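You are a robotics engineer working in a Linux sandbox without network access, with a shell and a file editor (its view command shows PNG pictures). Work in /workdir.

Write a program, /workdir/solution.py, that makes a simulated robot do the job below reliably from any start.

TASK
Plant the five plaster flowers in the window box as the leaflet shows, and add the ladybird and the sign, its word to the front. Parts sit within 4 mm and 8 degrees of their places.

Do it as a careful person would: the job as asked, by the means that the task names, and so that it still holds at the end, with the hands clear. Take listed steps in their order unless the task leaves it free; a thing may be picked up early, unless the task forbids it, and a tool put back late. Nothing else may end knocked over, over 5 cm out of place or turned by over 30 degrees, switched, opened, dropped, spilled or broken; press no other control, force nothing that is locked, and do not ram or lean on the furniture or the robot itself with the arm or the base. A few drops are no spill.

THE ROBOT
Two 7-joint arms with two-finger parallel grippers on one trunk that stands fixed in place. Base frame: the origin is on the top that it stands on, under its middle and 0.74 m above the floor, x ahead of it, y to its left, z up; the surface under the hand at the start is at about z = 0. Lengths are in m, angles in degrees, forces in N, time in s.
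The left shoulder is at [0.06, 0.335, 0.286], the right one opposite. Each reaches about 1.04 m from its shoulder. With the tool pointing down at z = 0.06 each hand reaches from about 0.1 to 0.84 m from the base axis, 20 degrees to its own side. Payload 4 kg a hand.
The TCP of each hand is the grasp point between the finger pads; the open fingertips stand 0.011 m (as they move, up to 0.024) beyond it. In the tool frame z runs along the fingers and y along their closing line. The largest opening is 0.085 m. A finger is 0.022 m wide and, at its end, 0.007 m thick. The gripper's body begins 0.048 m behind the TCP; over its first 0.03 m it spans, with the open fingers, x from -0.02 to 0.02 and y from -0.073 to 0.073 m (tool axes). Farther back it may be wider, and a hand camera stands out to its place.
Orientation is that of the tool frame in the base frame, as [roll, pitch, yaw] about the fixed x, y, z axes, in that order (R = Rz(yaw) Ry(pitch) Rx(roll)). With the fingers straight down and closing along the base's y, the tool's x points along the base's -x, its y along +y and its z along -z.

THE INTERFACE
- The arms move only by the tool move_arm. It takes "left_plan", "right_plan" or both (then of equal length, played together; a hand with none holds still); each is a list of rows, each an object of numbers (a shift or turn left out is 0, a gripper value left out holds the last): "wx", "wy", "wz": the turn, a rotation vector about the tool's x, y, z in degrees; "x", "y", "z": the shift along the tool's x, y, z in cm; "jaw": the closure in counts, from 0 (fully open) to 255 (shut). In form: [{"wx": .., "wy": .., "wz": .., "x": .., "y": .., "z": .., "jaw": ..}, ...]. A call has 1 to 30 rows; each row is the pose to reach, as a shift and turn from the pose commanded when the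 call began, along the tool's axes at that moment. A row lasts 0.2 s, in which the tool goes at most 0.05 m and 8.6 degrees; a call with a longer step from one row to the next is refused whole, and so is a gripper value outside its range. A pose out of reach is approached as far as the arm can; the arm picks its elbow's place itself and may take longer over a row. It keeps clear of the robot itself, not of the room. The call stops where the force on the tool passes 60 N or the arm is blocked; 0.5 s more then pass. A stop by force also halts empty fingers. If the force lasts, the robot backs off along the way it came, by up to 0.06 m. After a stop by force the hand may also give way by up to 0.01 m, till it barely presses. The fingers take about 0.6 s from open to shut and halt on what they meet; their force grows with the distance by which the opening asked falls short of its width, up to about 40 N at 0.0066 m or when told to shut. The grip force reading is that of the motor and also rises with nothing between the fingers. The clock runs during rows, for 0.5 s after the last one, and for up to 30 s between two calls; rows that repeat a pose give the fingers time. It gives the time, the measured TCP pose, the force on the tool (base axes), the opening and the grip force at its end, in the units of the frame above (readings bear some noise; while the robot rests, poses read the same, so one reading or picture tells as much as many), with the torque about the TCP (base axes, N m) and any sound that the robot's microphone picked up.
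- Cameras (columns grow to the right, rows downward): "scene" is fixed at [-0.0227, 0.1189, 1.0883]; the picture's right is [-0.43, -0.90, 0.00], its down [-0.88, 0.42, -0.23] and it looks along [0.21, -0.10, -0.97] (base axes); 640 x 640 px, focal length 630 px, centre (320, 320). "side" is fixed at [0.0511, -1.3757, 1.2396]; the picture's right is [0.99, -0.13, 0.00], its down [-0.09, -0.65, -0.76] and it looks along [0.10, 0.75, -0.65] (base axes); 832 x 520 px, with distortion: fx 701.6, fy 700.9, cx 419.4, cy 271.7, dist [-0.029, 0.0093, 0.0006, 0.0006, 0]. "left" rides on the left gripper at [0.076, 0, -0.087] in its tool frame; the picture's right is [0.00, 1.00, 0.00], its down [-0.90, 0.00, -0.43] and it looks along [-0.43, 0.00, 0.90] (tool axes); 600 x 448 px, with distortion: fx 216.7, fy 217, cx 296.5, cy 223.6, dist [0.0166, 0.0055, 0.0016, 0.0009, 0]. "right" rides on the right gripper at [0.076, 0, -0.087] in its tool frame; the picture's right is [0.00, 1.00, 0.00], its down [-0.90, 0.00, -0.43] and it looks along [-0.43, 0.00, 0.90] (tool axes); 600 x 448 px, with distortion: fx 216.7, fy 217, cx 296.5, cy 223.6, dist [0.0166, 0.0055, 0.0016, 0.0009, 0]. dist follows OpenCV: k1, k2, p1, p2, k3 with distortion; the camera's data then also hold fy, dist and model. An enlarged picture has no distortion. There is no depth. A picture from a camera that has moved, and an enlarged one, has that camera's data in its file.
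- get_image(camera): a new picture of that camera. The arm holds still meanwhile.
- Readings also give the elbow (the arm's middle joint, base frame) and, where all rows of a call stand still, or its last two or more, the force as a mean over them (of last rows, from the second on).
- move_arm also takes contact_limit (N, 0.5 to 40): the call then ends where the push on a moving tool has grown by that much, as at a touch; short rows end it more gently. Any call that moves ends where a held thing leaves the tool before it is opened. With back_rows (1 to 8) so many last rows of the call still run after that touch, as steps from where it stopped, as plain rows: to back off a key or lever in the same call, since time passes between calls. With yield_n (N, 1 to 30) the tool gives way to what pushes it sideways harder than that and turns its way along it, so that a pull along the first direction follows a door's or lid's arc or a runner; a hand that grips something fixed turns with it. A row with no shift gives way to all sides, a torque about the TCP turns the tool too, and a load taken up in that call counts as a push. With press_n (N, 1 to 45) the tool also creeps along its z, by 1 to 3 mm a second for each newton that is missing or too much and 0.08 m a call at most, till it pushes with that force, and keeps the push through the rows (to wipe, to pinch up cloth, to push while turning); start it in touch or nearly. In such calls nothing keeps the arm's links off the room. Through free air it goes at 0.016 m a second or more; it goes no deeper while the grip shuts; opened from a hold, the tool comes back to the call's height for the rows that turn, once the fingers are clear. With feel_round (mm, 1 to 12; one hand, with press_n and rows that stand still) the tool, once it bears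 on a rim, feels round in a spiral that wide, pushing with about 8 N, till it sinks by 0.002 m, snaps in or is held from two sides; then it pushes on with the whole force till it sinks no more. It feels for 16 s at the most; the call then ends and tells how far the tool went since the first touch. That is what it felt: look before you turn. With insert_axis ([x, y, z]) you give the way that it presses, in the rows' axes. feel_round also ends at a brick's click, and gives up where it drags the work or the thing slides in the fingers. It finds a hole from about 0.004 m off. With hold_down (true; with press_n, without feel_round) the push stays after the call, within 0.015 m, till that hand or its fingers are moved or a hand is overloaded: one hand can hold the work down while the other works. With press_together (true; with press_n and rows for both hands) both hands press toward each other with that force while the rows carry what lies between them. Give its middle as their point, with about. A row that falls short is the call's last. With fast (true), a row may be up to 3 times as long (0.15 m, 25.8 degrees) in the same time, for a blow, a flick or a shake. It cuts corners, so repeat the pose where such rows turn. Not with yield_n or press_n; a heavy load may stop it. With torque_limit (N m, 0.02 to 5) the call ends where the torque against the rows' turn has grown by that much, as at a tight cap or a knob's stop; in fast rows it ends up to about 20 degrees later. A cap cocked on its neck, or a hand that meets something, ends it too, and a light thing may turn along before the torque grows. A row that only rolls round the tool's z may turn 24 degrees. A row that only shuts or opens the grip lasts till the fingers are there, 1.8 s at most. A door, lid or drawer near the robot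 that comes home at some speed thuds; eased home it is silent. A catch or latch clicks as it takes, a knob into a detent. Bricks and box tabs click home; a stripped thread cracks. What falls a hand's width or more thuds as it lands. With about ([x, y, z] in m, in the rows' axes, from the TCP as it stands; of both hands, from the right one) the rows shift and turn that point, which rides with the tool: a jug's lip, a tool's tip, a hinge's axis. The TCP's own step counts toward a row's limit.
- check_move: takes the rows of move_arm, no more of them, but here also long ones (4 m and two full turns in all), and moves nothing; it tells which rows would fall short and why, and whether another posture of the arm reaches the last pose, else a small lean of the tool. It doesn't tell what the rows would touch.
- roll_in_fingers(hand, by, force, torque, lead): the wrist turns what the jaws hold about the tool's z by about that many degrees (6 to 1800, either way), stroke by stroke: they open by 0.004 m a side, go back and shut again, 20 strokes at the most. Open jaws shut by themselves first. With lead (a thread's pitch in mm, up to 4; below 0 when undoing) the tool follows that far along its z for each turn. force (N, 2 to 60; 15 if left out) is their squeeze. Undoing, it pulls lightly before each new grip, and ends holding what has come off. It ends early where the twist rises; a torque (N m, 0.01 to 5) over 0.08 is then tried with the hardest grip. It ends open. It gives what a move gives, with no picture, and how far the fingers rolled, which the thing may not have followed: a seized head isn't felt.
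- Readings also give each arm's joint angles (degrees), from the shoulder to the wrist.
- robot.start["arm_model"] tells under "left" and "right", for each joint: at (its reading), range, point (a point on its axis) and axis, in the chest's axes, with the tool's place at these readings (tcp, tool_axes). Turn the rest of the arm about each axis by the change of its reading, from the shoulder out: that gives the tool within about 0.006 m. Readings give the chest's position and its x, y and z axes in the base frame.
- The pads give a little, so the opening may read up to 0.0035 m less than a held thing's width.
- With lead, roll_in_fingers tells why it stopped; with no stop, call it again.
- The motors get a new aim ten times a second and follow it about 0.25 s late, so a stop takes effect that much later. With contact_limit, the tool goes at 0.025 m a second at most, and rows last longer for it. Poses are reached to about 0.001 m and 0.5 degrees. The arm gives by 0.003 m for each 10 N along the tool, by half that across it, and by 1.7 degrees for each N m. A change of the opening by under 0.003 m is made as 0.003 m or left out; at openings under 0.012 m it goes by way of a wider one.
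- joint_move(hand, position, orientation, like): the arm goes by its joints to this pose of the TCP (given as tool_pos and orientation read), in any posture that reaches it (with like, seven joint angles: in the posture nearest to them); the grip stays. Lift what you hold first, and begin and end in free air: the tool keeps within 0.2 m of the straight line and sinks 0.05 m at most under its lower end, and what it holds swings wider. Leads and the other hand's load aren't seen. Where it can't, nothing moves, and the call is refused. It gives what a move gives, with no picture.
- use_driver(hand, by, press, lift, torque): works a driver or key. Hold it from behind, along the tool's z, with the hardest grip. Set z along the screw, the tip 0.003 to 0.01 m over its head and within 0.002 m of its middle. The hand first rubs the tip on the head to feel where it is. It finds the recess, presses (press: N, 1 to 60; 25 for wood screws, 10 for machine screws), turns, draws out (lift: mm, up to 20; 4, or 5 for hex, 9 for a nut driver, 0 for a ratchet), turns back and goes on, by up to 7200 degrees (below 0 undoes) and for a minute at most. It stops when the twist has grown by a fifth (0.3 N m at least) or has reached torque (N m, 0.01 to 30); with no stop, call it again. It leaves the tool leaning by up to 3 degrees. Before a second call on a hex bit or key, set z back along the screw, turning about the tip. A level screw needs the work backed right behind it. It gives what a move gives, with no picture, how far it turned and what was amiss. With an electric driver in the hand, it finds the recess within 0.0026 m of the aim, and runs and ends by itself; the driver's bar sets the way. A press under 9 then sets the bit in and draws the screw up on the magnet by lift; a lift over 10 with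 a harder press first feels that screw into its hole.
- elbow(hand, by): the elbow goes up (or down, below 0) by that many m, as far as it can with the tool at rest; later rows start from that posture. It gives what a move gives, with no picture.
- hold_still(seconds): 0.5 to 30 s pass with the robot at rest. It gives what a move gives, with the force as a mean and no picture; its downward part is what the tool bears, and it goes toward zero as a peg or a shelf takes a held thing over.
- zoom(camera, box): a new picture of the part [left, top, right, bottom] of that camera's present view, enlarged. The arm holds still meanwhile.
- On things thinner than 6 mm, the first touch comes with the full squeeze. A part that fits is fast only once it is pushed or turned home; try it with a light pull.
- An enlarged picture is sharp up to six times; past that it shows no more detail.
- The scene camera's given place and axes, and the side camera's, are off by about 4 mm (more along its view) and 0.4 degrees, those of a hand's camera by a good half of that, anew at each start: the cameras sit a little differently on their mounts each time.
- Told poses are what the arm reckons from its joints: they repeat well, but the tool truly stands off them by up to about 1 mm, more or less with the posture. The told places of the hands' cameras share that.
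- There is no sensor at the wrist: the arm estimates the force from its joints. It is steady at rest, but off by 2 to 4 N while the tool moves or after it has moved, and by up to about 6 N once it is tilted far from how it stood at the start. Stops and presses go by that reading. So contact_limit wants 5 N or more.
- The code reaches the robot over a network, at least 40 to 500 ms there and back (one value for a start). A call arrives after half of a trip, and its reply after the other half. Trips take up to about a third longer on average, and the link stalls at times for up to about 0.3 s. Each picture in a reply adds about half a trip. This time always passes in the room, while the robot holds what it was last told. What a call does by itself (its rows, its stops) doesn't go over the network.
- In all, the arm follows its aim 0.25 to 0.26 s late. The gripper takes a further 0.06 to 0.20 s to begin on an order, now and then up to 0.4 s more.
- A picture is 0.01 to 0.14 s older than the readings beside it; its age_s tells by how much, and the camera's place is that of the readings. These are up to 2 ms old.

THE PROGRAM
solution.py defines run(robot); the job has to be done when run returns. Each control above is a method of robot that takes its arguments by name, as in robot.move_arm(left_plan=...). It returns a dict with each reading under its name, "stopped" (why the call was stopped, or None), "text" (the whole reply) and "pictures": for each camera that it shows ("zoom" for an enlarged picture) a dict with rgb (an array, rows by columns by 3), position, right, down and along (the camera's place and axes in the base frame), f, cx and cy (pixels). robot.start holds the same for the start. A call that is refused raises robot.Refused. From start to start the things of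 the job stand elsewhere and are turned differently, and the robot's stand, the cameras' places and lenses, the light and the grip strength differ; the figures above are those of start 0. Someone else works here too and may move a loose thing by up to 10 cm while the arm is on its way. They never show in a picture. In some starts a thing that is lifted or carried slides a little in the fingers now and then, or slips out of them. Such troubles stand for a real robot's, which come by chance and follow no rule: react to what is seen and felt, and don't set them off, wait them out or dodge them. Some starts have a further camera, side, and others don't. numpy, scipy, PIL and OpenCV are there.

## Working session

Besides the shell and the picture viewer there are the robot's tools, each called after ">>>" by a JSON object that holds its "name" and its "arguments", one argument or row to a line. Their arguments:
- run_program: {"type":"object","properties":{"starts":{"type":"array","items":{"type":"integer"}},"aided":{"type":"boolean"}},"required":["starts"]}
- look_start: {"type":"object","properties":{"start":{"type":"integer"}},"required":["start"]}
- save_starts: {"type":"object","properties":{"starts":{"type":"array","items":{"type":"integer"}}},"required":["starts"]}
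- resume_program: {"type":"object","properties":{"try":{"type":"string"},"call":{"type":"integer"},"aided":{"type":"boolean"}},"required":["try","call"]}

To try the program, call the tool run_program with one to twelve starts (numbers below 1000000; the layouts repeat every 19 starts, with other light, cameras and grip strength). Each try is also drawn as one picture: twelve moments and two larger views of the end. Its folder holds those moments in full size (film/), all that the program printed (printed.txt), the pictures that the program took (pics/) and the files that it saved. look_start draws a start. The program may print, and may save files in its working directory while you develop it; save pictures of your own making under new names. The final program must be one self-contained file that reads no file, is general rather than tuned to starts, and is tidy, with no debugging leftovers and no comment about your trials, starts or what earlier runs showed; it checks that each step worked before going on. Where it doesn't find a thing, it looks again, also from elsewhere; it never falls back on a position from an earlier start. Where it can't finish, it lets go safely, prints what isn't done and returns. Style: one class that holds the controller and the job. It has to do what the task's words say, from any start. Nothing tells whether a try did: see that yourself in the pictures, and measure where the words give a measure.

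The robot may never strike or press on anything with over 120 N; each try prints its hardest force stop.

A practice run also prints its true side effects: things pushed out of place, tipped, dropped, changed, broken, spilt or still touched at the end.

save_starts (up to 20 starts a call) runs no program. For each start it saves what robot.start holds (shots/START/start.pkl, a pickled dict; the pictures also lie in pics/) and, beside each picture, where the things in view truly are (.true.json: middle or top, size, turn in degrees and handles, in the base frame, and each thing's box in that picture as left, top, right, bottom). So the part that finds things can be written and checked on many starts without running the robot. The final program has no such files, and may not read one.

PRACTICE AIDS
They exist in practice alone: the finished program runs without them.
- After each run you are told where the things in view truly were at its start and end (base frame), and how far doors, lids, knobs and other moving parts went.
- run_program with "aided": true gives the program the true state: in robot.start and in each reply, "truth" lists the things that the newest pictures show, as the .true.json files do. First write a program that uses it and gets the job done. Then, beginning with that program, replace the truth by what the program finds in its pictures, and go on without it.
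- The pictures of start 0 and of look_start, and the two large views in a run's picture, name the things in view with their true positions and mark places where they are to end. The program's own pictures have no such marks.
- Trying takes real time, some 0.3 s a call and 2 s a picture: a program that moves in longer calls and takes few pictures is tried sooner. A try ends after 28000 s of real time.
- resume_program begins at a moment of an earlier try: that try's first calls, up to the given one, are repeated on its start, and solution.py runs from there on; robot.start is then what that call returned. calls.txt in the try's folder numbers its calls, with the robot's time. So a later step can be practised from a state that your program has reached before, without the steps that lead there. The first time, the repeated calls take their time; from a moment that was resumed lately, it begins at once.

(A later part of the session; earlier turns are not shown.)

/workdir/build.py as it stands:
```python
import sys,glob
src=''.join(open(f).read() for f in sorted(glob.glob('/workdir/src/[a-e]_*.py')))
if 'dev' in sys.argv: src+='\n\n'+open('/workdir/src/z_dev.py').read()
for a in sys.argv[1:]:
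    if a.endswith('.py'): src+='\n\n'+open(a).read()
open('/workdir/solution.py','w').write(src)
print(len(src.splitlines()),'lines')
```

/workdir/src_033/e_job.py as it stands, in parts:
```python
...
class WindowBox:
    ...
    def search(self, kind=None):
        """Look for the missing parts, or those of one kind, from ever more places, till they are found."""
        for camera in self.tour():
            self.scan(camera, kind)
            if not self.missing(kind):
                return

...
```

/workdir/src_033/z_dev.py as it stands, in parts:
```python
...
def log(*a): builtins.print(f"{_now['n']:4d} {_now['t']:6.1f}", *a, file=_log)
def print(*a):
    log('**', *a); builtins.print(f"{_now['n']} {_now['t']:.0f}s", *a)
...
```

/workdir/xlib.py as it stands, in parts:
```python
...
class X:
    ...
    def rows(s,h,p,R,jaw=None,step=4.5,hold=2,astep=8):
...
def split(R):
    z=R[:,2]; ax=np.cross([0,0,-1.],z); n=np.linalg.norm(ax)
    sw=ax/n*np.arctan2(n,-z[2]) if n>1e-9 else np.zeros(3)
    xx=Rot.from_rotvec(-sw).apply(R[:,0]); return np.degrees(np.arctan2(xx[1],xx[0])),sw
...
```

```bash
cd /workdir && for s in "81 212 236" "83 182 205" "89 247 270"; do set -- $s; echo "--- $1"; awk -v a=$2 -v b=$3 '$1>=a && $1<=b' runs/033_start$1/log.txt | grep -vE " (mv|jm) " | sed 's/ q \[[^]]*\]//; s/  */ /g' | cut -c1-200; done
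```

```text
--- 81
 213 447.5 loose leaf pair
 213 447.5 load (0.2 0.4 -0.0 | 0.0 0.0 0.0) tool axes (-0.2 0.4 -0.0 | -0.0 0.0 0.0) [0.96, 0.96, 0.97, 0.97, 0.97, 0.97, 0.96]
 213 447.5 place [263.6 5.8 67.9 y-52.7 lean0.0] planter [241.8 6.0 0.0 y-87.7 lean0.0] rel (0.8 -0.8 -0.4 | -0.0 -0.0 0.0) [0.93, 0.93]
 214 451.5 feel r [263.7 6.3 187.2] [179.9, 0.0, 127.3] F [2.1, 0.6, 2.1] w 20.9 17.6
 215 457.1 feel r [263.9 6.1 113.6] [179.9, 0.0, 127.2] F [1.6, -1.1, 1.4] w 20.9 17.7
 215 457.1 LOWER True off (-0.1 -0.1 18.7 | -0.1 -0.0 -0.1) early 0.018000000000000002
 216 457.1 stands True [0.79]
 217 458.7 jaw r [263.9 6.1 113. ] [179.8, 0.0, 127.2] F [1.4, -0.6, 0.6] w 35.1 0.0
 220 462.5 measure leaf pair True [263.8 5.3 67.9 y-44.0 lean0.0] (0.5 -0.1 -0.0 | 0.0 -0.0 8.7) [0.88, 0.88, 0.88, 0.25]
 220 462.5 ** leaf pair: it does not sit right
 220 462.5 plan 8.05 ('right', '[261.0 10.1 97.0 y121.0 lean30.0]', 'w 21 tight 3.14')
 223 467.1 measure leaf pair True [263.3 5.0 67.9 y-45.7 lean0.0] (-0.1 -0.6 0.0 | 0.0 0.1 -1.7) [0.76, 0.74, 0.76, 0.24]
 224 468.6 jaw r [244.8 35.9 241.6] [-179.9, 30.0, 121.1] F [-0.1, -1.6, -0.9] w 35.1 0.1
 225 476.6 feel r [260.9 9.6 96.7] [-179.8, 30.2, 119.5] F [-0.3, -3.1, 1.7] w 35.1 0.1
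 226 478.0 jaw r [260.9 9.6 97. ] [-179.8, 30.2, 119.5] F [-0.3, -3.1, 1.8] w 20.9 17.4
 228 481.7 plan 2.17 ('right', '[261.7 10.6 97.0 y112.3 lean30.3]', 'w 21 tight 2.16')
 230 483.1 loose leaf pair
 230 483.1 load (-0.2 -0.4 -0.0 | 0.1 -0.2 0.6) tool axes (-0.2 0.6 0.1 | 0.4 0.2 0.5) [0.99, 1.0, 1.0, 1.0, 1.0, 1.0, 0.23]
 230 483.1 place [263.4 5.0 67.9 y-52.7 lean0.1] planter [241.8 6.0 0.0 y-87.7 lean0.0] rel (1.3 -1.4 -0.4 | -0.0 0.1 0.0) [0.95, 0.94]
 231 487.0 feel r [262.4 9.5 189.8] [-179.5, 29.9, 111.8] F [-0.4, -1.3, 0.4] w 20.9 17.4
 232 494.2 feel r [262.6 9.7 96.8] [-179.6, 29.9, 111.8] F [0.8, -1.4, -1.0] w 20.9 17.3 stopped in row 24 (right hand): TOUCH
 232 494.2 LOWER True off (0.3 0.2 -0.2 | -0.1 0.1 -0.1) early 0.0
 233 494.2 stands True [0.63]
 234 495.7 jaw r [262.5 9.8 96.7] [-179.6, 29.9, 111.8] F [0.6, -1.6, -2.4] w 35.1 0.0
--- 83
 183 384.6 loose leaf pair
 183 384.6 load (0.4 0.1 -0.0 | 0.0 0.1 -0.2) tool axes (-0.4 0.1 -0.0 | -0.0 0.1 -0.2) [1.0, 1.0, 1.0, 1.0, 1.0, 1.0, 1.0]
 183 384.6 place [290.4 49.9 67.9 y122.1 lean0.2] planter [311.5 47.9 0.0 y87.1 lean0.0] rel (0.3 -1.3 -0.4 | -0.1 0.2 0.0) [0.89, 0.89]
 184 388.6 feel l [289.4 50.5 187.7] [180.0, -0.2, -57.6] F [-1.0, -2.2, 1.6] w 20.9 18.4
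 185 394.3 feel l [289.7 50.4 112.8] [180.0, -0.2, -57.6] F [0.1, -1.1, -0.6] w 20.9 18.2
 185 394.3 LOWER True off (-0.1 -0.2 17.7 | -0.1 0.1 0.1) early 0.018000000000000002
 186 394.3 stands True [0.81]
 187 396.2 jaw l [289.8 50.4 113. ] [180.0, -0.3, -57.6] F [0.0, -1.1, -0.5] w 35.1 0.0
 190 400.1 measure leaf pair True [290.9 49.9 67.9 y128.8 lean0.2] (-0.2 -0.4 -0.0 | -0.0 -0.0 6.6) [0.89, 0.88, 0.89, 0.25]
 190 400.1 ** leaf pair: it does not sit right
 190 400.1 plan 8.13 ('left', '[293.0 44.9 97.1 y-66.1 lean29.8]', 'w 21 tight 3.13')
 193 405.3 measure leaf pair True [290.5 50.2 67.9 y127.4 lean0.2] (0.4 0.2 0.0 | 0.3 -0.4 -1.3) [0.73, 0.71, 0.73, 0.22]
 194 406.9 jaw l [304.6 17.7 241.9] [-179.8, 29.7, -66.3] F [-2.7, -1.2, -0.5] w 35.1 0.0
 195 415.0 feel l [292.5 45. 97. ] [179.8, 30.2, -67.5] F [-0.9, -2.5, 1.5] w 35.1 0.2
 196 417.1 jaw l [292.5 45. 97. ] [179.8, 30.2, -67.5] F [-0.9, -2.7, 1.7] w 20.9 21.0
 198 421.2 plan 2.26 ('left', '[291.9 44.8 97.0 y-72.8 lean29.9]', 'w 21 tight 2.25')
 200 422.4 loose leaf pair
 200 422.4 load (-0.0 -0.2 0.0 | 0.0 -0.2 0.6) tool axes (-0.1 0.3 0.0 | 0.4 0.2 0.5) [1.0, 1.0, 1.0, 1.0, 1.0, 1.0, 0.23]
 200 422.4 place [289.9 50.3 67.9 y122.1 lean0.3] planter [311.5 47.9 0.0 y87.1 lean0.0] rel (0.9 -1.0 -0.4 | 0.2 0.2 -0.0) [0.94, 0.93]
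 201 426.5 feel l [291.4 45.7 189.9] [179.8, 29.5, -73.4] F [-1.2, -1.5, -0.1] w 20.9 20.4
 202 433.6 feel l [291.6 44.7 96.8] [179.8, 29.6, -73.4] F [-1.3, -2.0, 1.9] w 20.9 20.4 stopped in row 23 (left hand): TOUCH
 202 433.6 LOWER True off (-0.7 0.0 -0.2 | 0.1 -0.0 0.2) early 0.0
 203 433.6 stands True [0.63]
 204 435.2 jaw l [291.6 44.7 96.7] [179.8, 29.6, -73.4] F [-1.3, -2.1, 0.8] w 35.1 0.0
--- 89
 248 529.7 loose leaf pair
 248 529.7 load (0.5 -0.0 -0.0 | -0.0 0.1 -0.3) tool axes (-0.5 0.0 -0.0 | 0.0 0.1 -0.3) [1.0, 1.0, 1.0, 1.0, 1.0, 1.0, 1.0]
 248 529.7 place [361.7 161.7 68.2 y-53.6 lean0.5] planter [342.4 41.5 0.0 y-88.6 lean0.0] rel (0.5 0.1 -0.1 | 0.3 0.5 0.0) [0.92, 0.91]
 249 533.8 feel r [361.6 161.4 136.3] [-179.6, 0.5, -53.2] F [-1.0, -0.8, -1.1] w 20.8 16.5
 250 538.9 feel r [362.2 162.5 95. ] [-179.6, 0.5, -53.2] F [-1.6, 0.8, -1.5] w 20.8 15.6 stopped in row 18 (right hand): TOUCH
 250 538.9 LOWER True off (-0.4 1.0 -0.7 | 0.1 0.1 0.1) early 0.0
 251 538.9 stands True [0.65]
 252 540.8 jaw r [362.2 161.4 94.9] [-179.7, 0.5, -53.2] F [-1.3, 1.0, -2.3] w 35.2 0.1
 255 544.2 measure leaf pair True [362.2 161.7 68.2 y-62.4 lean0.5] (0.3 0.3 0.0 | -0.5 -0.9 -8.9) [0.98, 0.98, 0.98, 0.3]
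 255 544.2 ** leaf pair: it does not sit right
 255 544.2 plan 1.26 ('right', '[362.2 161.9 95.6 y-77.4 lean0.5]', 'w 21 tight 0.00')
 259 550.1 measure leaf pair True [361.7 161.4 68.2 y-62.4 lean0.5] (0.0 -0.6 -0.0 | 0.0 -0.0 0.0) [0.96, 0.95, 0.96, 0.3]
 260 551.8 jaw r [362. 162.5 196.6] [179.9, -0.4, -77.4] F [-1.4, -0.6, -2.5] w 35.2 0.2
 261 557.4 feel r [362.1 161.6 95.7] [179.9, -0.4, -77.4] F [1.1, 0.3, -1.4] w 35.2 0.0
 262 559.3 jaw r [362.2 161.6 95.7] [179.9, -0.4, -77.4] F [1.0, 0.5, -1.6] w 20.8 16.5
 264 562.7 plan 0.08 ('right', '[361.8 161.3 95.7 y-68.6 lean0.6]', 'w 21 tight 0.07')
 266 564.2 loose leaf pair
 266 564.2 load (-1.3 0.4 -0.0 | -0.0 -0.2 -5.1) tool axes (-1.4 0.1 -0.0 | -0.0 0.2 -5.1) [1.0, 1.0, 1.0, 1.0, 1.0, 1.0, 0.99]
 266 564.2 place [361.8 161.2 68.2 y-53.6 lean0.9] planter [342.4 41.5 0.0 y-88.6 lean0.0] rel (0.9 -0.1 -0.1 | 0.3 0.8 0.0) [0.91, 0.9]
 267 568.3 feel r [361.6 161.2 136.3] [-179.8, 0.6, -63.7] F [-2.1, -2.4, -0.1] w 20.8 16.9
 268 573.6 feel r [361.9 163. 95.4] [-179.7, 0.6, -63.7] F [0.3, -2.2, -0.3] w 20.8 16.4 stopped in row 19 (right hand): TOUCH
 268 573.6 LOWER True off (0.4 -1.1 -0.3 | -0.1 0.2 -0.3) early 0.0
 269 573.6 stands True [0.71]
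 270 575.4 jaw r [361.3 161.6 95.1] [-179.7, 0.6, -63.7] F [-1.8, -1.6, -2.6] w 35.2 0.0
```

```bash
cd /workdir && cat sl1.py | head -30; python - <<'EOF'
import re,glob,collections
c=collections.Counter(); rows=[]
for f in sorted(glob.glob('runs/0[23][0-9]_*/log.txt')):
    if not re.search(r'runs/(020|021|022|023|024|025|026|027|031|032|033)_',f): continue
    L=open(f).read().split('\n'); kind=None; w=None
    for i,l in enumerate(L):
        if '=====' in l: kind=re.search(r'===== (.*?) x',l)[1]
        m=re.search(r' jaw .* w ([\d.]+) ([\d.]+)',l)
        if m and float(m[2])>4: w=float(m[1])
        m=re.search(r' load \((.*?)\) tool',l)
        if m and kind=='leaf pair':
            v=[float(x) for x in m[1].replace('|','').split()]
            key='tips' if w>45 else 'diag' if w>23 else 'hub'
            c[key]+=1
            if abs(v[5])>3 or max(map(abs,v[:3]))>2: c[key+' moved']+=1; rows.append((f.split('/')[1],key,w,v))
        if 'left the fingers' in l: rows.append((f.split('/')[1],kind,w,'OUT'))
print(c)
for r in rows: print(*r)
EOF
```

```text
import re,glob,sys
for f in sorted(glob.glob('runs/0*/log.txt')):
    r=int(f.split('/')[1][:3])
    if r<18 or r in (28,29,30): continue
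    step=None;k=0;out=[];w0=None;prev=None
    for l in open(f):
        m=re.search(r'===== (.*?) x',l)
        if m: step=m[1];k+=1
        if 'left the tool' in l: out.append(f'OUT#{k} {step} @{l.split()[0]}')
        m=re.search(r'load \((\S+) (\S+) (\S+) \| (\S+) (\S+) (\S+)\) tool axes \((\S+) (\S+) (\S+) \| (\S+) (\S+) (\S+)\)',l)
        if m:
            v=[float(x) for x in m.groups()]
            if abs(v[8])>1.5 or abs(v[10])>2.5 or abs(v[6])>2.5: out.append(f'#{k} {step} x{v[6]} z{v[8]} p{v[10]}')
        m=re.search(r'(jaw|mv|jm|feel) [lr] .* w (\S+) (\S+)',l)
        if m:
            w,g=float(m[2]),float(m[3])
            if m[1]=='jaw': w0=w if g>8 else None
            elif w0 and g>8 and abs(w-w0)>.6: out.append(f'W#{k} {step} {w0}->{w} ({m[1]})'); w0=w
    if out: print(f.split('/')[1],'; '.join(out))Traceback (most recent call last):
  File "<stdin>", line 7, in <module>
TypeError: 'NoneType' object is not subscriptable
```

```bash
cd /workdir && python - <<'EOF'
import re,glob,collections
c=collections.Counter(); rows=[]
for f in sorted(glob.glob('runs/0[23][0-9]_*/log.txt')):
    if not re.search(r'runs/(020|021|022|023|024|025|026|027|031|032|033)_',f): continue
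    L=open(f).read().split('\n'); kind=None; w=None; first=False
    for i,l in enumerate(L):
        m=re.search(r'===== (.*?) x',l)
        if m: kind=m[1]
        m=re.search(r' jaw .* w ([\d.]+) ([\d.]+)',l)
        if m and float(m[2])>4: w=float(m[1]); first=True
        m=re.search(r' load \((.*?)\) tool',l)
        if m and kind=='leaf pair' and first:
            first=False
            v=[float(x) for x in m[1].replace('|','').split()]
            key='tips' if w>45 else 'diag' if w>23 else 'hub'
            c[key]+=1
            if abs(v[5])>3 or max(map(abs,v[:3]))>2: c[key+' moved']+=1; rows.append((f.split('/')[1],key,w,v))
        if 'left the fingers' in l: rows.append((f.split('/')[1],kind,w,'OUT'))
print(c)
for r in rows: print(*r)
EOF
python sl1.py | tail -40
```

```text
Counter({'hub': 334, 'hub moved': 64, 'tips': 41, 'tips moved': 4})
020_start10 hub 20.8 [1.1, -0.4, 1.8, -0.5, -1.4, -3.9]
020_start10 hub 20.8 [2.1, -0.2, -1.3, 0.2, -2.7, -3.5]
020_start11 hub 20.7 [-0.1, 0.0, 2.3, -0.6, -1.3, -4.0]
020_start11 hub 20.7 [0.3, -0.0, -0.4, -0.3, -1.0, -3.1]
020_start11 hub 20.7 [-0.8, -0.1, -0.1, -2.1, -0.0, -11.4]
020_start12 hub 20.8 [2.1, -0.9, -1.1, 0.1, -1.2, -6.5]
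020_start13 hub 20.7 [0.9, -0.8, -0.7, 0.1, -0.6, -3.5]
020_start15 hub 20.8 [-0.2, -0.5, -0.1, 0.0, 0.0, -4.6]
020_start15 hub 20.8 [0.4, -0.7, 1.8, -0.6, -1.1, -4.6]
020_start17 hub 20.8 [0.2, -0.6, -1.2, 0.9, -1.5, -8.6]
020_start18 hub 20.8 [0.4, -0.3, 0.3, -0.7, -1.4, -3.3]
020_start18 hub 20.8 [0.6, 0.1, 1.9, -0.4, -0.9, -3.2]
020_start18 hub 20.8 [0.9, -0.2, -1.6, 0.3, -2.2, -6.1]
020_start5 hub 20.8 [-0.4, 0.1, 1.6, -0.6, -0.6, -7.2]
020_start5 hub 20.8 [-0.9, 0.2, -0.1, -0.0, -0.1, -5.7]
020_start5 hub 20.8 [0.4, 0.2, -1.3, 0.1, -1.3, -6.0]
020_start7 hub 20.6 [0.6, 0.1, 0.0, -0.0, 0.0, -5.0]
020_start7 hub 20.6 [1.9, -0.6, -0.4, -2.1, 0.6, -8.6]
020_start8 hub 20.5 [-2.2, -0.4, -1.6, 0.4, 1.7, 2.9]
024_start20 hub 20.8 [-0.8, 1.1, 0.3, 3.1, 1.1, 5.8]
024_start21 hub 20.8 [-0.8, -0.3, 0.2, -2.9, 0.7, -11.3]
024_start22 hub 20.8 [-0.6, -0.1, 0.0, -0.0, -0.2, -4.4]
024_start25 hub 20.7 [-0.0, -0.8, 4.7, -1.2, 0.2, -4.6]
024_start26 hub 20.8 [1.1, -0.5, -0.2, -1.1, 0.3, -4.6]
024_start30 hub 20.8 [-0.9, -0.7, -0.0, -0.0, -0.1, -3.3]
024_start30 hub 20.8 [0.5, -0.1, 0.3, 5.0, -1.5, -9.0]
024_start33 hub 20.8 [-0.7, -0.1, 0.1, 0.0, 0.1, -6.3]
025_start38 hub 20.7 [-1.2, -0.4, -0.0, -0.0, -0.2, -4.8]
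025_start39 tips 56.0 [0.4, -0.7, 0.3, -0.2, 2.1, 7.8]
025_start46 hub 20.9 [-0.5, 0.2, -0.1, 2.2, 0.0, -8.3]
025_start47 hub 20.7 [-0.1, 0.2, 2.5, 0.0, 0.1, 5.9]
025_start47 hub 20.7 [1.2, -0.2, 2.4, -1.8, 0.5, -7.0]
025_start52 leaf pair 20.7 OUT
025_start55 hub 20.8 [-0.6, -0.3, -0.1, 1.1, -0.5, -4.5]
025_start55 hub 20.8 [-0.0, -0.7, 0.0, -0.8, 0.1, -3.2]
025_start56 hub 20.8 [0.6, -0.2, 0.2, 2.6, -0.6, -10.1]
027_start59 hub 20.7 [-2.2, 0.2, 2.5, 0.8, -0.3, -3.2]
027_start63 hub 20.8 [-0.6, 0.1, -0.1, 2.4, 0.1, -9.1]
027_start64 hub 20.8 [1.1, -0.6, -0.1, -1.8, 0.3, -6.7]
027_start64 hub 20.8 [-1.5, 0.4, -0.1, -0.0, -0.2, -7.9]
027_start65 hub 20.8 [-0.2, -0.6, 0.0, -2.5, -0.4, -9.8]
027_start65 hub 20.8 [-0.9, -0.1, 0.2, 1.6, 0.3, 6.1]
031_start70 hub 20.9 [-0.8, 0.4, 0.0, -0.0, -0.1, -7.6]
031_start71 hub 20.7 [-2.2, -0.5, 0.2, -0.0, 0.0, 12.6]
031_start74 hub 20.8 [-0.6, -0.2, -0.1, -0.0, 0.0, -6.8]
031_start74 hub 20.8 [-0.7, -0.2, 0.1, -0.0, -0.1, -9.5]
031_start75 ladybird 30.7 OUT
031_start75 ladybird 30.7 OUT
031_start75 hub 20.8 [-0.4, 0.2, 2.3, -0.0, -0.2, -3.0]
031_start75 hub 20.8 [2.0, -0.6, 0.1, -0.0, -0.1, -11.1]
031_start78 hub 20.7 [0.5, -0.6, 0.1, -0.0, -0.1, -9.2]
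031_start79 tips 56.0 [-0.5, -0.2, 2.0, 0.0, 0.0, -15.7]
031_start80 long stem 9.9 OUT
031_start80 hub 20.7 [-0.5, -0.6, -0.1, 0.0, -0.1, -5.5]
032_start52 ladybird 30.7 OUT
032_start75 hub 20.8 [-0.2, -0.0, 0.0, -0.0, 0.1, -7.4]
032_start75 hub 20.8 [-0.5, 0.0, 2.6, -0.0, -0.1, -4.3]
032_start75 hub 20.8 [0.7, -0.0, 0.0, 0.0, -0.0, -6.8]
033_start75 hub 20.8 [-0.4, 0.1, 0.1, 0.0, 0.1, -8.1]
033_start75 hub 20.8 [0.2, -0.1, 0.0, 0.0, -0.0, -8.9]
033_start81 hub 20.9 [-0.1, 0.4, 0.0, -0.0, 0.0, 5.0]
033_start81 tips 56.0 [-0.0, 0.0, -0.0, -0.1, -0.1, -9.5]
033_start82 hub 20.8 [-1.5, 0.1, 0.1, -0.0, 0.1, -8.9]
033_start83 hub 20.9 [-1.1, -0.2, -0.0, 0.0, -0.0, -11.1]
033_start83 hub 20.9 [-0.8, -0.3, 0.0, -0.0, -0.1, -3.6]
033_start85 tips 56.0 [0.1, -0.6, 0.1, -0.1, -0.1, -10.3]
033_start85 leaf pair 56.0 OUT
033_start86 hub 20.7 [0.9, -0.5, 0.1, -0.0, -0.1, -6.2]
033_start88 hub 20.8 [-0.4, 0.0, 0.0, -0.0, 0.0, -8.7]
033_start89 hub 20.8 [-0.2, -0.1, 0.1, -0.0, 0.2, -6.0]
033_start89 hub 20.8 [-1.3, 0.4, -0.0, -0.0, -0.2, -5.1]
033_start89 hub 20.8 [-0.5, 0.2, 0.0, -0.0, -0.1, -8.7]
033_start90 hub 20.8 [1.9, -0.5, 0.2, -0.1, -0.1, -12.5]
033_start90 hub 20.8 [-0.2, 0.1, 0.1, -0.0, 0.2, 5.1]
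020_start10 #7 short stem x5.0 z-8.8 p-0.9; #9 leaf pair x0.5 z1.8 p1.5; #10 leaf pair x0.3 z-1.8 p2.5
020_start11 W#1 ladybird 30.8->30.0 (mv); #7 short stem x4.0 z-4.7 p2.7; #7 short stem x2.8 z-4.9 p1.0; #7 short stem x3.2 z-3.8 p0.2; #7 short stem x2.9 z-4.3 p-1.4; #7 short stem x2.5 z-4.2 p0.8; #7 short stem x2.7 z-4.5 p0.2; #8 leaf pair x-0.7 z2.3 p1.4
020_start12 #7 short stem x4.9 z-5.7 p2.6; #7 short stem x3.4 z-4.7 p0.2; #7 short stem x2.7 z-4.6 p0.2; #7 short stem x3.2 z-4.9 p-0.7; #7 short stem x2.8 z-5.1 p0.8; #7 short stem x2.9 z-4.8 p-0.6; #7 short stem x3.2 z-4.9 p-0.6; #7 short stem x2.2 z-4.5 p0.8; #11 leaf pair x1.3 z-1.6 p1.1
020_start13 #6 short stem x3.7 z-7.4 p0.0; #7 short stem x4.4 z-4.8 p3.8; #7 short stem x4.1 z-5.7 p-1.8; #7 short stem x3.1 z-5.5 p0.6; #7 short stem x3.5 z-5.7 p-0.4; #7 short stem x3.6 z-5.9 p-0.3
020_start15 #12 leaf pair x0.1 z1.8 p1.2
020_start16 #2 sign x0.6 z-7.4 p-0.7; #14 pink daisy x1.1 z3.1 p0.6
020_start18 #10 leaf pair x0.1 z1.9 p1.0; #12 leaf pair x-0.6 z-1.7 p2.0
020_start5 #9 leaf pair x-0.8 z1.6 p0.7
020_start7 W#1 ladybird 30.8->30.1 (mv); #2 sign x4.4 z-0.8 p-5.7; #7 short stem x4.2 z-5.3 p-1.1
020_start8 #12 leaf pair x0.9 z-2.1 p1.6
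024_start19 #17 red rose x-1.0 z2.3 p0.4
024_start20 OUT#11 leaf pair @287; OUT#12 leaf pair @323
024_start25 #12 leaf pair x-1.0 z4.6 p0.1
024_start30 #4 medium stem x0.9 z-2.3 p-0.0
024_start32 #17 red rose x1.5 z-2.5 p-0.3
024_start33 #4 medium stem x-0.2 z-2.3 p-0.3
025_start39 W#11 leaf pair 56.0->55.2 (jm)
025_start47 #9 leaf pair x0.0 z2.5 p0.1; #11 leaf pair x0.5 z2.7 p0.0
025_start52 W#1 ladybird 30.7->30.0 (mv); OUT#12 leaf pair @296
027_start57 #14 pink daisy x-2.6 z-2.0 p0.1; #17 red rose x-0.9 z2.0 p0.3
027_start59 #10 leaf pair x-1.4 z3.0 p0.0; #13 yellow daisy x-2.6 z-0.0 p0.1
027_start63 W#1 ladybird 30.8->30.0 (mv); #7 short stem x-0.2 z-2.2 p-0.2; #16 blue star x2.0 z2.2 p-0.0; #17 red rose x-3.3 z-3.2 p0.0
027_start65 W#15 purple bud 41.6->40.8 (jm)
031_start73 #3 long stem x-0.8 z-3.0 p-0.3
031_start75 OUT#1 ladybird @42; W#1 ladybird 30.7->29.0 (mv); OUT#1 ladybird @58; #5 medium stem x-0.1 z-2.3 p-0.1; #11 leaf pair x-0.5 z2.3 p0.2
031_start78 #13 yellow daisy x0.4 z4.7 p0.0
031_start79 W#11 leaf pair 56.0->55.3 (mv); W#11 leaf pair 55.3->53.6 (jm); #11 leaf pair x0.4 z2.0 p-0.0; W#17 red rose 40.8->40.0 (jm)
032_start52 OUT#1 ladybird @49
032_start75 #11 leaf pair x-0.5 z2.6 p0.1
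033_start81 #7 short stem x-0.2 z-2.3 p-0.1; W#12 leaf pair 56.0->55.2 (jm)
033_start82 W#15 purple bud 41.6->40.3 (jm); #17 red rose x-3.1 z-0.2 p-0.1
033_start83 #2 sign x0.8 z-4.0 p0.0; #13 yellow daisy x-1.0 z5.7 p0.1; #14 pink daisy x3.2 z0.1 p-0.1
033_start85 W#12 leaf pair 56.0->55.2 (jm); OUT#12 leaf pair @289
033_start87 #17 red rose x-1.9 z-2.0 p-0.0
033_start89 #3 long stem x-0.9 z-3.4 p-0.3; W#16 blue star 39.2->38.4 (feel); #16 blue star x2.2 z1.9 p-0.0
```

```bash
cd /workdir && python build.py && awk '{l=length($0); if(l>120) a++; if(l>130) b++; if(l>140) c++} END{print a,b,c}' solution.py && grep -nE '.{131,}' src/[a-e]*.py | cut -c1-200; python -c "import pyflakes" ; python -c "import black"; python -c "import pycodestyle"
```

```text
1584 lines
89 35 3
src/a_base.py:27:HINTS = [(0, 0), (0, 0), (1.2, 0), (-1.2, 0), (0, 1), (0, -1)]    # where to aim after so many misses, in mm along the tool's x and y
src/a_base.py:30:LOOKOUTS = [('right', 0.3, -0.05, (0, -90, 180, 90)), ('right', 0.42, -0.3, (45, 135, -90)), ('left', 0.3, 0.1, (0, 90, 180, -90)),
src/b_shapes.py:64:        if steady[k] and heights[k] < 0.035 and all(pose[2, :3] @ downs[k] > -0.93 for rest in found for pose in alike(kind, rest)):
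src/b_shapes.py:101:            21.7, 22.0, 21.2, 19.3, 17.1, 15.1, 14.6, 15.6, 19.8, 23.9, 22.1, 20.1, 19.4, 19.0, 18.1], BUD_TOP - 1, (BUD_TOP, .97))
src/b_shapes.py:107:SHELL = rosette([15.4, 15.7, 16.4, 16.9, 17.5, 17.0, 17.0, 18.1, 17.1, 16.2, 15.3, 15.2, 15.5, 16.0, 16.5, 16.9, 16.3, 15.7, 15.4, 15.2])
src/b_shapes.py:125:    (LONG, -35, 72, 8), (MEDIUM, -35, 22, 8), (MEDIUM, 35, 72, 8), (SHORT, 35, 22, 8), (SHORT, 0, -23.3, 8), (SIGN, 0, -73.5, 24)]]
src/b_shapes.py:137:    heads = [step(kind, ROW[k], 22, lengths[k] + 5, 11, 0, stems[k], leaves[k]) for k, kind in enumerate([YELLOW, BUD, ROSE, STAR, PINK])]
src/c_vision.py:247:        pose, share = fit(view, shape, colours, pose, [.005, .005, 0, 0, 0, .15], 2 * MM + span / 50, frame(*carry(pose, shape.middle)))
src/c_vision.py:266:            pose, share = fit(view, kind.shape, colours(pose), pose, [0.008] * 3 + [0.3] * 3, reach, frame(*carry(pose, kind.shape.middle)))
src/c_vision.py:301:        tries = [overlap(view, kind.shape, [kind.colour], pads @ frame(pitch=swing) @ inv(pads) @ pose, 0.012) for swing in swings]
src/c_vision.py:302:        swung = max((fitted(start, 0.004, 0.1) for _, start in sorted(tries, key=lambda found: -found[0])[:3]), key=lambda found: found[1])
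src/c_vision.py:326:    face = sample(np.float32(view.rgb[..., 1]), project(view, carry(pose, MM * np.stack([x, 0 * x + (-5 if front else 5), z], -1))))
src/d_arm.py:42:    margin = np.minimum(angles - model.range[:, 0] - [0, 0, 130, 15, 50, 0, 0], model.range[:, 1] - angles - [0, 0, 130, 0, 50, 0, 0])
src/d_arm.py:76:                      balls(wrist, carry(tools[0], [0, 0, -0.04]), 0.065), balls(*carry(tools[0], [[0, 0, -0.08], [0.05, 0, -0.11]]), 0.085, 2)])
src/d_arm.py:171:    """The poses in which a part in this grip can be set on the table, the best first: upright, or as near to its side as may be."""
src/e_job.py:23:        self.parts = [SimpleNamespace(kind=kind, pose=bay, on=None if bay is None else self.rack, bay=bay, seats={}, fallen=False, detour=6)
src/e_job.py:59:        self.aims[hand] = frame(*tool[:3, 3] - aim[:3, 3]) @ aim if self.state['stopped'] or not close(tool, aim, 0.002, 2) else aim
src/e_job.py:123:        """The best height for a swing between two stations, each a pose and a posture: its cost, its ends and its last posture."""
src/e_job.py:224:        found = [make_route(hand, grip, place, depth, host) for grip in choices for place in places if place[2] @ grip.pose[:, 2] < -0.45]
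src/e_job.py:289:        """The route to one of these parts, such that it can be planted for a step, or else put aside first; None if there is none."""
src/e_job.py:292:            ends = self.routes(hand, choices, alike(step.kind, self.goal(step)), step.depth, parts[0] if len(parts) == 1 else None, host)
src/e_job.py:311:            picture = self.robot.zoom(camera=camera, box=[int(edge) for edge in np.r_[middle - half, middle + half]])['pictures']['zoom']
src/e_job.py:347:        return solid(*thing.shape.pieces, *pieces), [thing.colour] + [colour for colour in ('green', 'ring') if colour in materials][:1]
src/e_job.py:380:        pose, share = fit(self.look(hand), self.assembly(self.planter)[0], ['soil'], before, [0.003, 0.003, 0, 0, 0, 0.02], 3 * MM)
src/e_job.py:395:                start = max((recognise(view, PLANTER, ['soil', 'ring'], start, [0], 0.02) for view in views), key=lambda found: found[2])[0]
src/e_job.py:434:        """The heights at which something may lie that is seen in the direction of a point: on the table, the planter or the rack."""
src/e_job.py:513:        known += [carry(frame(*model.point[0]), POST.pieces[0][1][0] * share) for model in self.models.values() for share in (0.2, 0.7, 1.2)]
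src/e_job.py:519:        view = self.look(camera, carry(before, kind.shape.middle + (np.ptp(kind.shape.skin, axis=0) / 2 + [0.02, 0.02, 0]) * CORNERS))
src/e_job.py:547:            shape = solid(*host.kind.shown.pieces, *[piece for leaf in leaves for piece in moved(LEAF.shape, inv(host.pose) @ leaf.pose)])
src/e_job.py:549:                               for start in (host.pose, overlap(view, shape, ['green'], host.pose, 0.006)[1])), key=lambda found: found[1])
src/e_job.py:582:        stopped = self.play(hand, line(self.aims[hand], route.entry, 0.03) + line(route.entry, route.low, 0.004), contact_limit=10)
src/e_job.py:616:            self.play(hand, [frame(*route.way * (height - heights[0])) @ self.aims[hand] for height in heights[1:]], contact_limit=7)
src/e_job.py:657:        planned, route = route, make_route(hand, self.grip, frame(*aside[:2]) @ nearest(alike(part.kind, goal), route.place), step.depth, host)
src/e_job.py:693:        """Set the held part down: in its bay of the rack if it has one and goes in, else on the table, where it is easy to take again."""
src/e_job.py:703:            plans = [(0, [end, pick]) for pick in self.routes(self.hand, best, places, depth) for end in ends if end.place is pick.place]Traceback (most recent call last):
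  File "<string>", line 1, in <module>
    import pyflakes
ModuleNotFoundError: No module named 'pyflakes'
Traceback (most recent call last):
  File "<string>", line 1, in <module>
    import black
ModuleNotFoundError: No module named 'black'
Traceback (most recent call last):
  File "<string>", line 1, in <module>
    import pycodestyle
ModuleNotFoundError: No module named 'pycodestyle'
```

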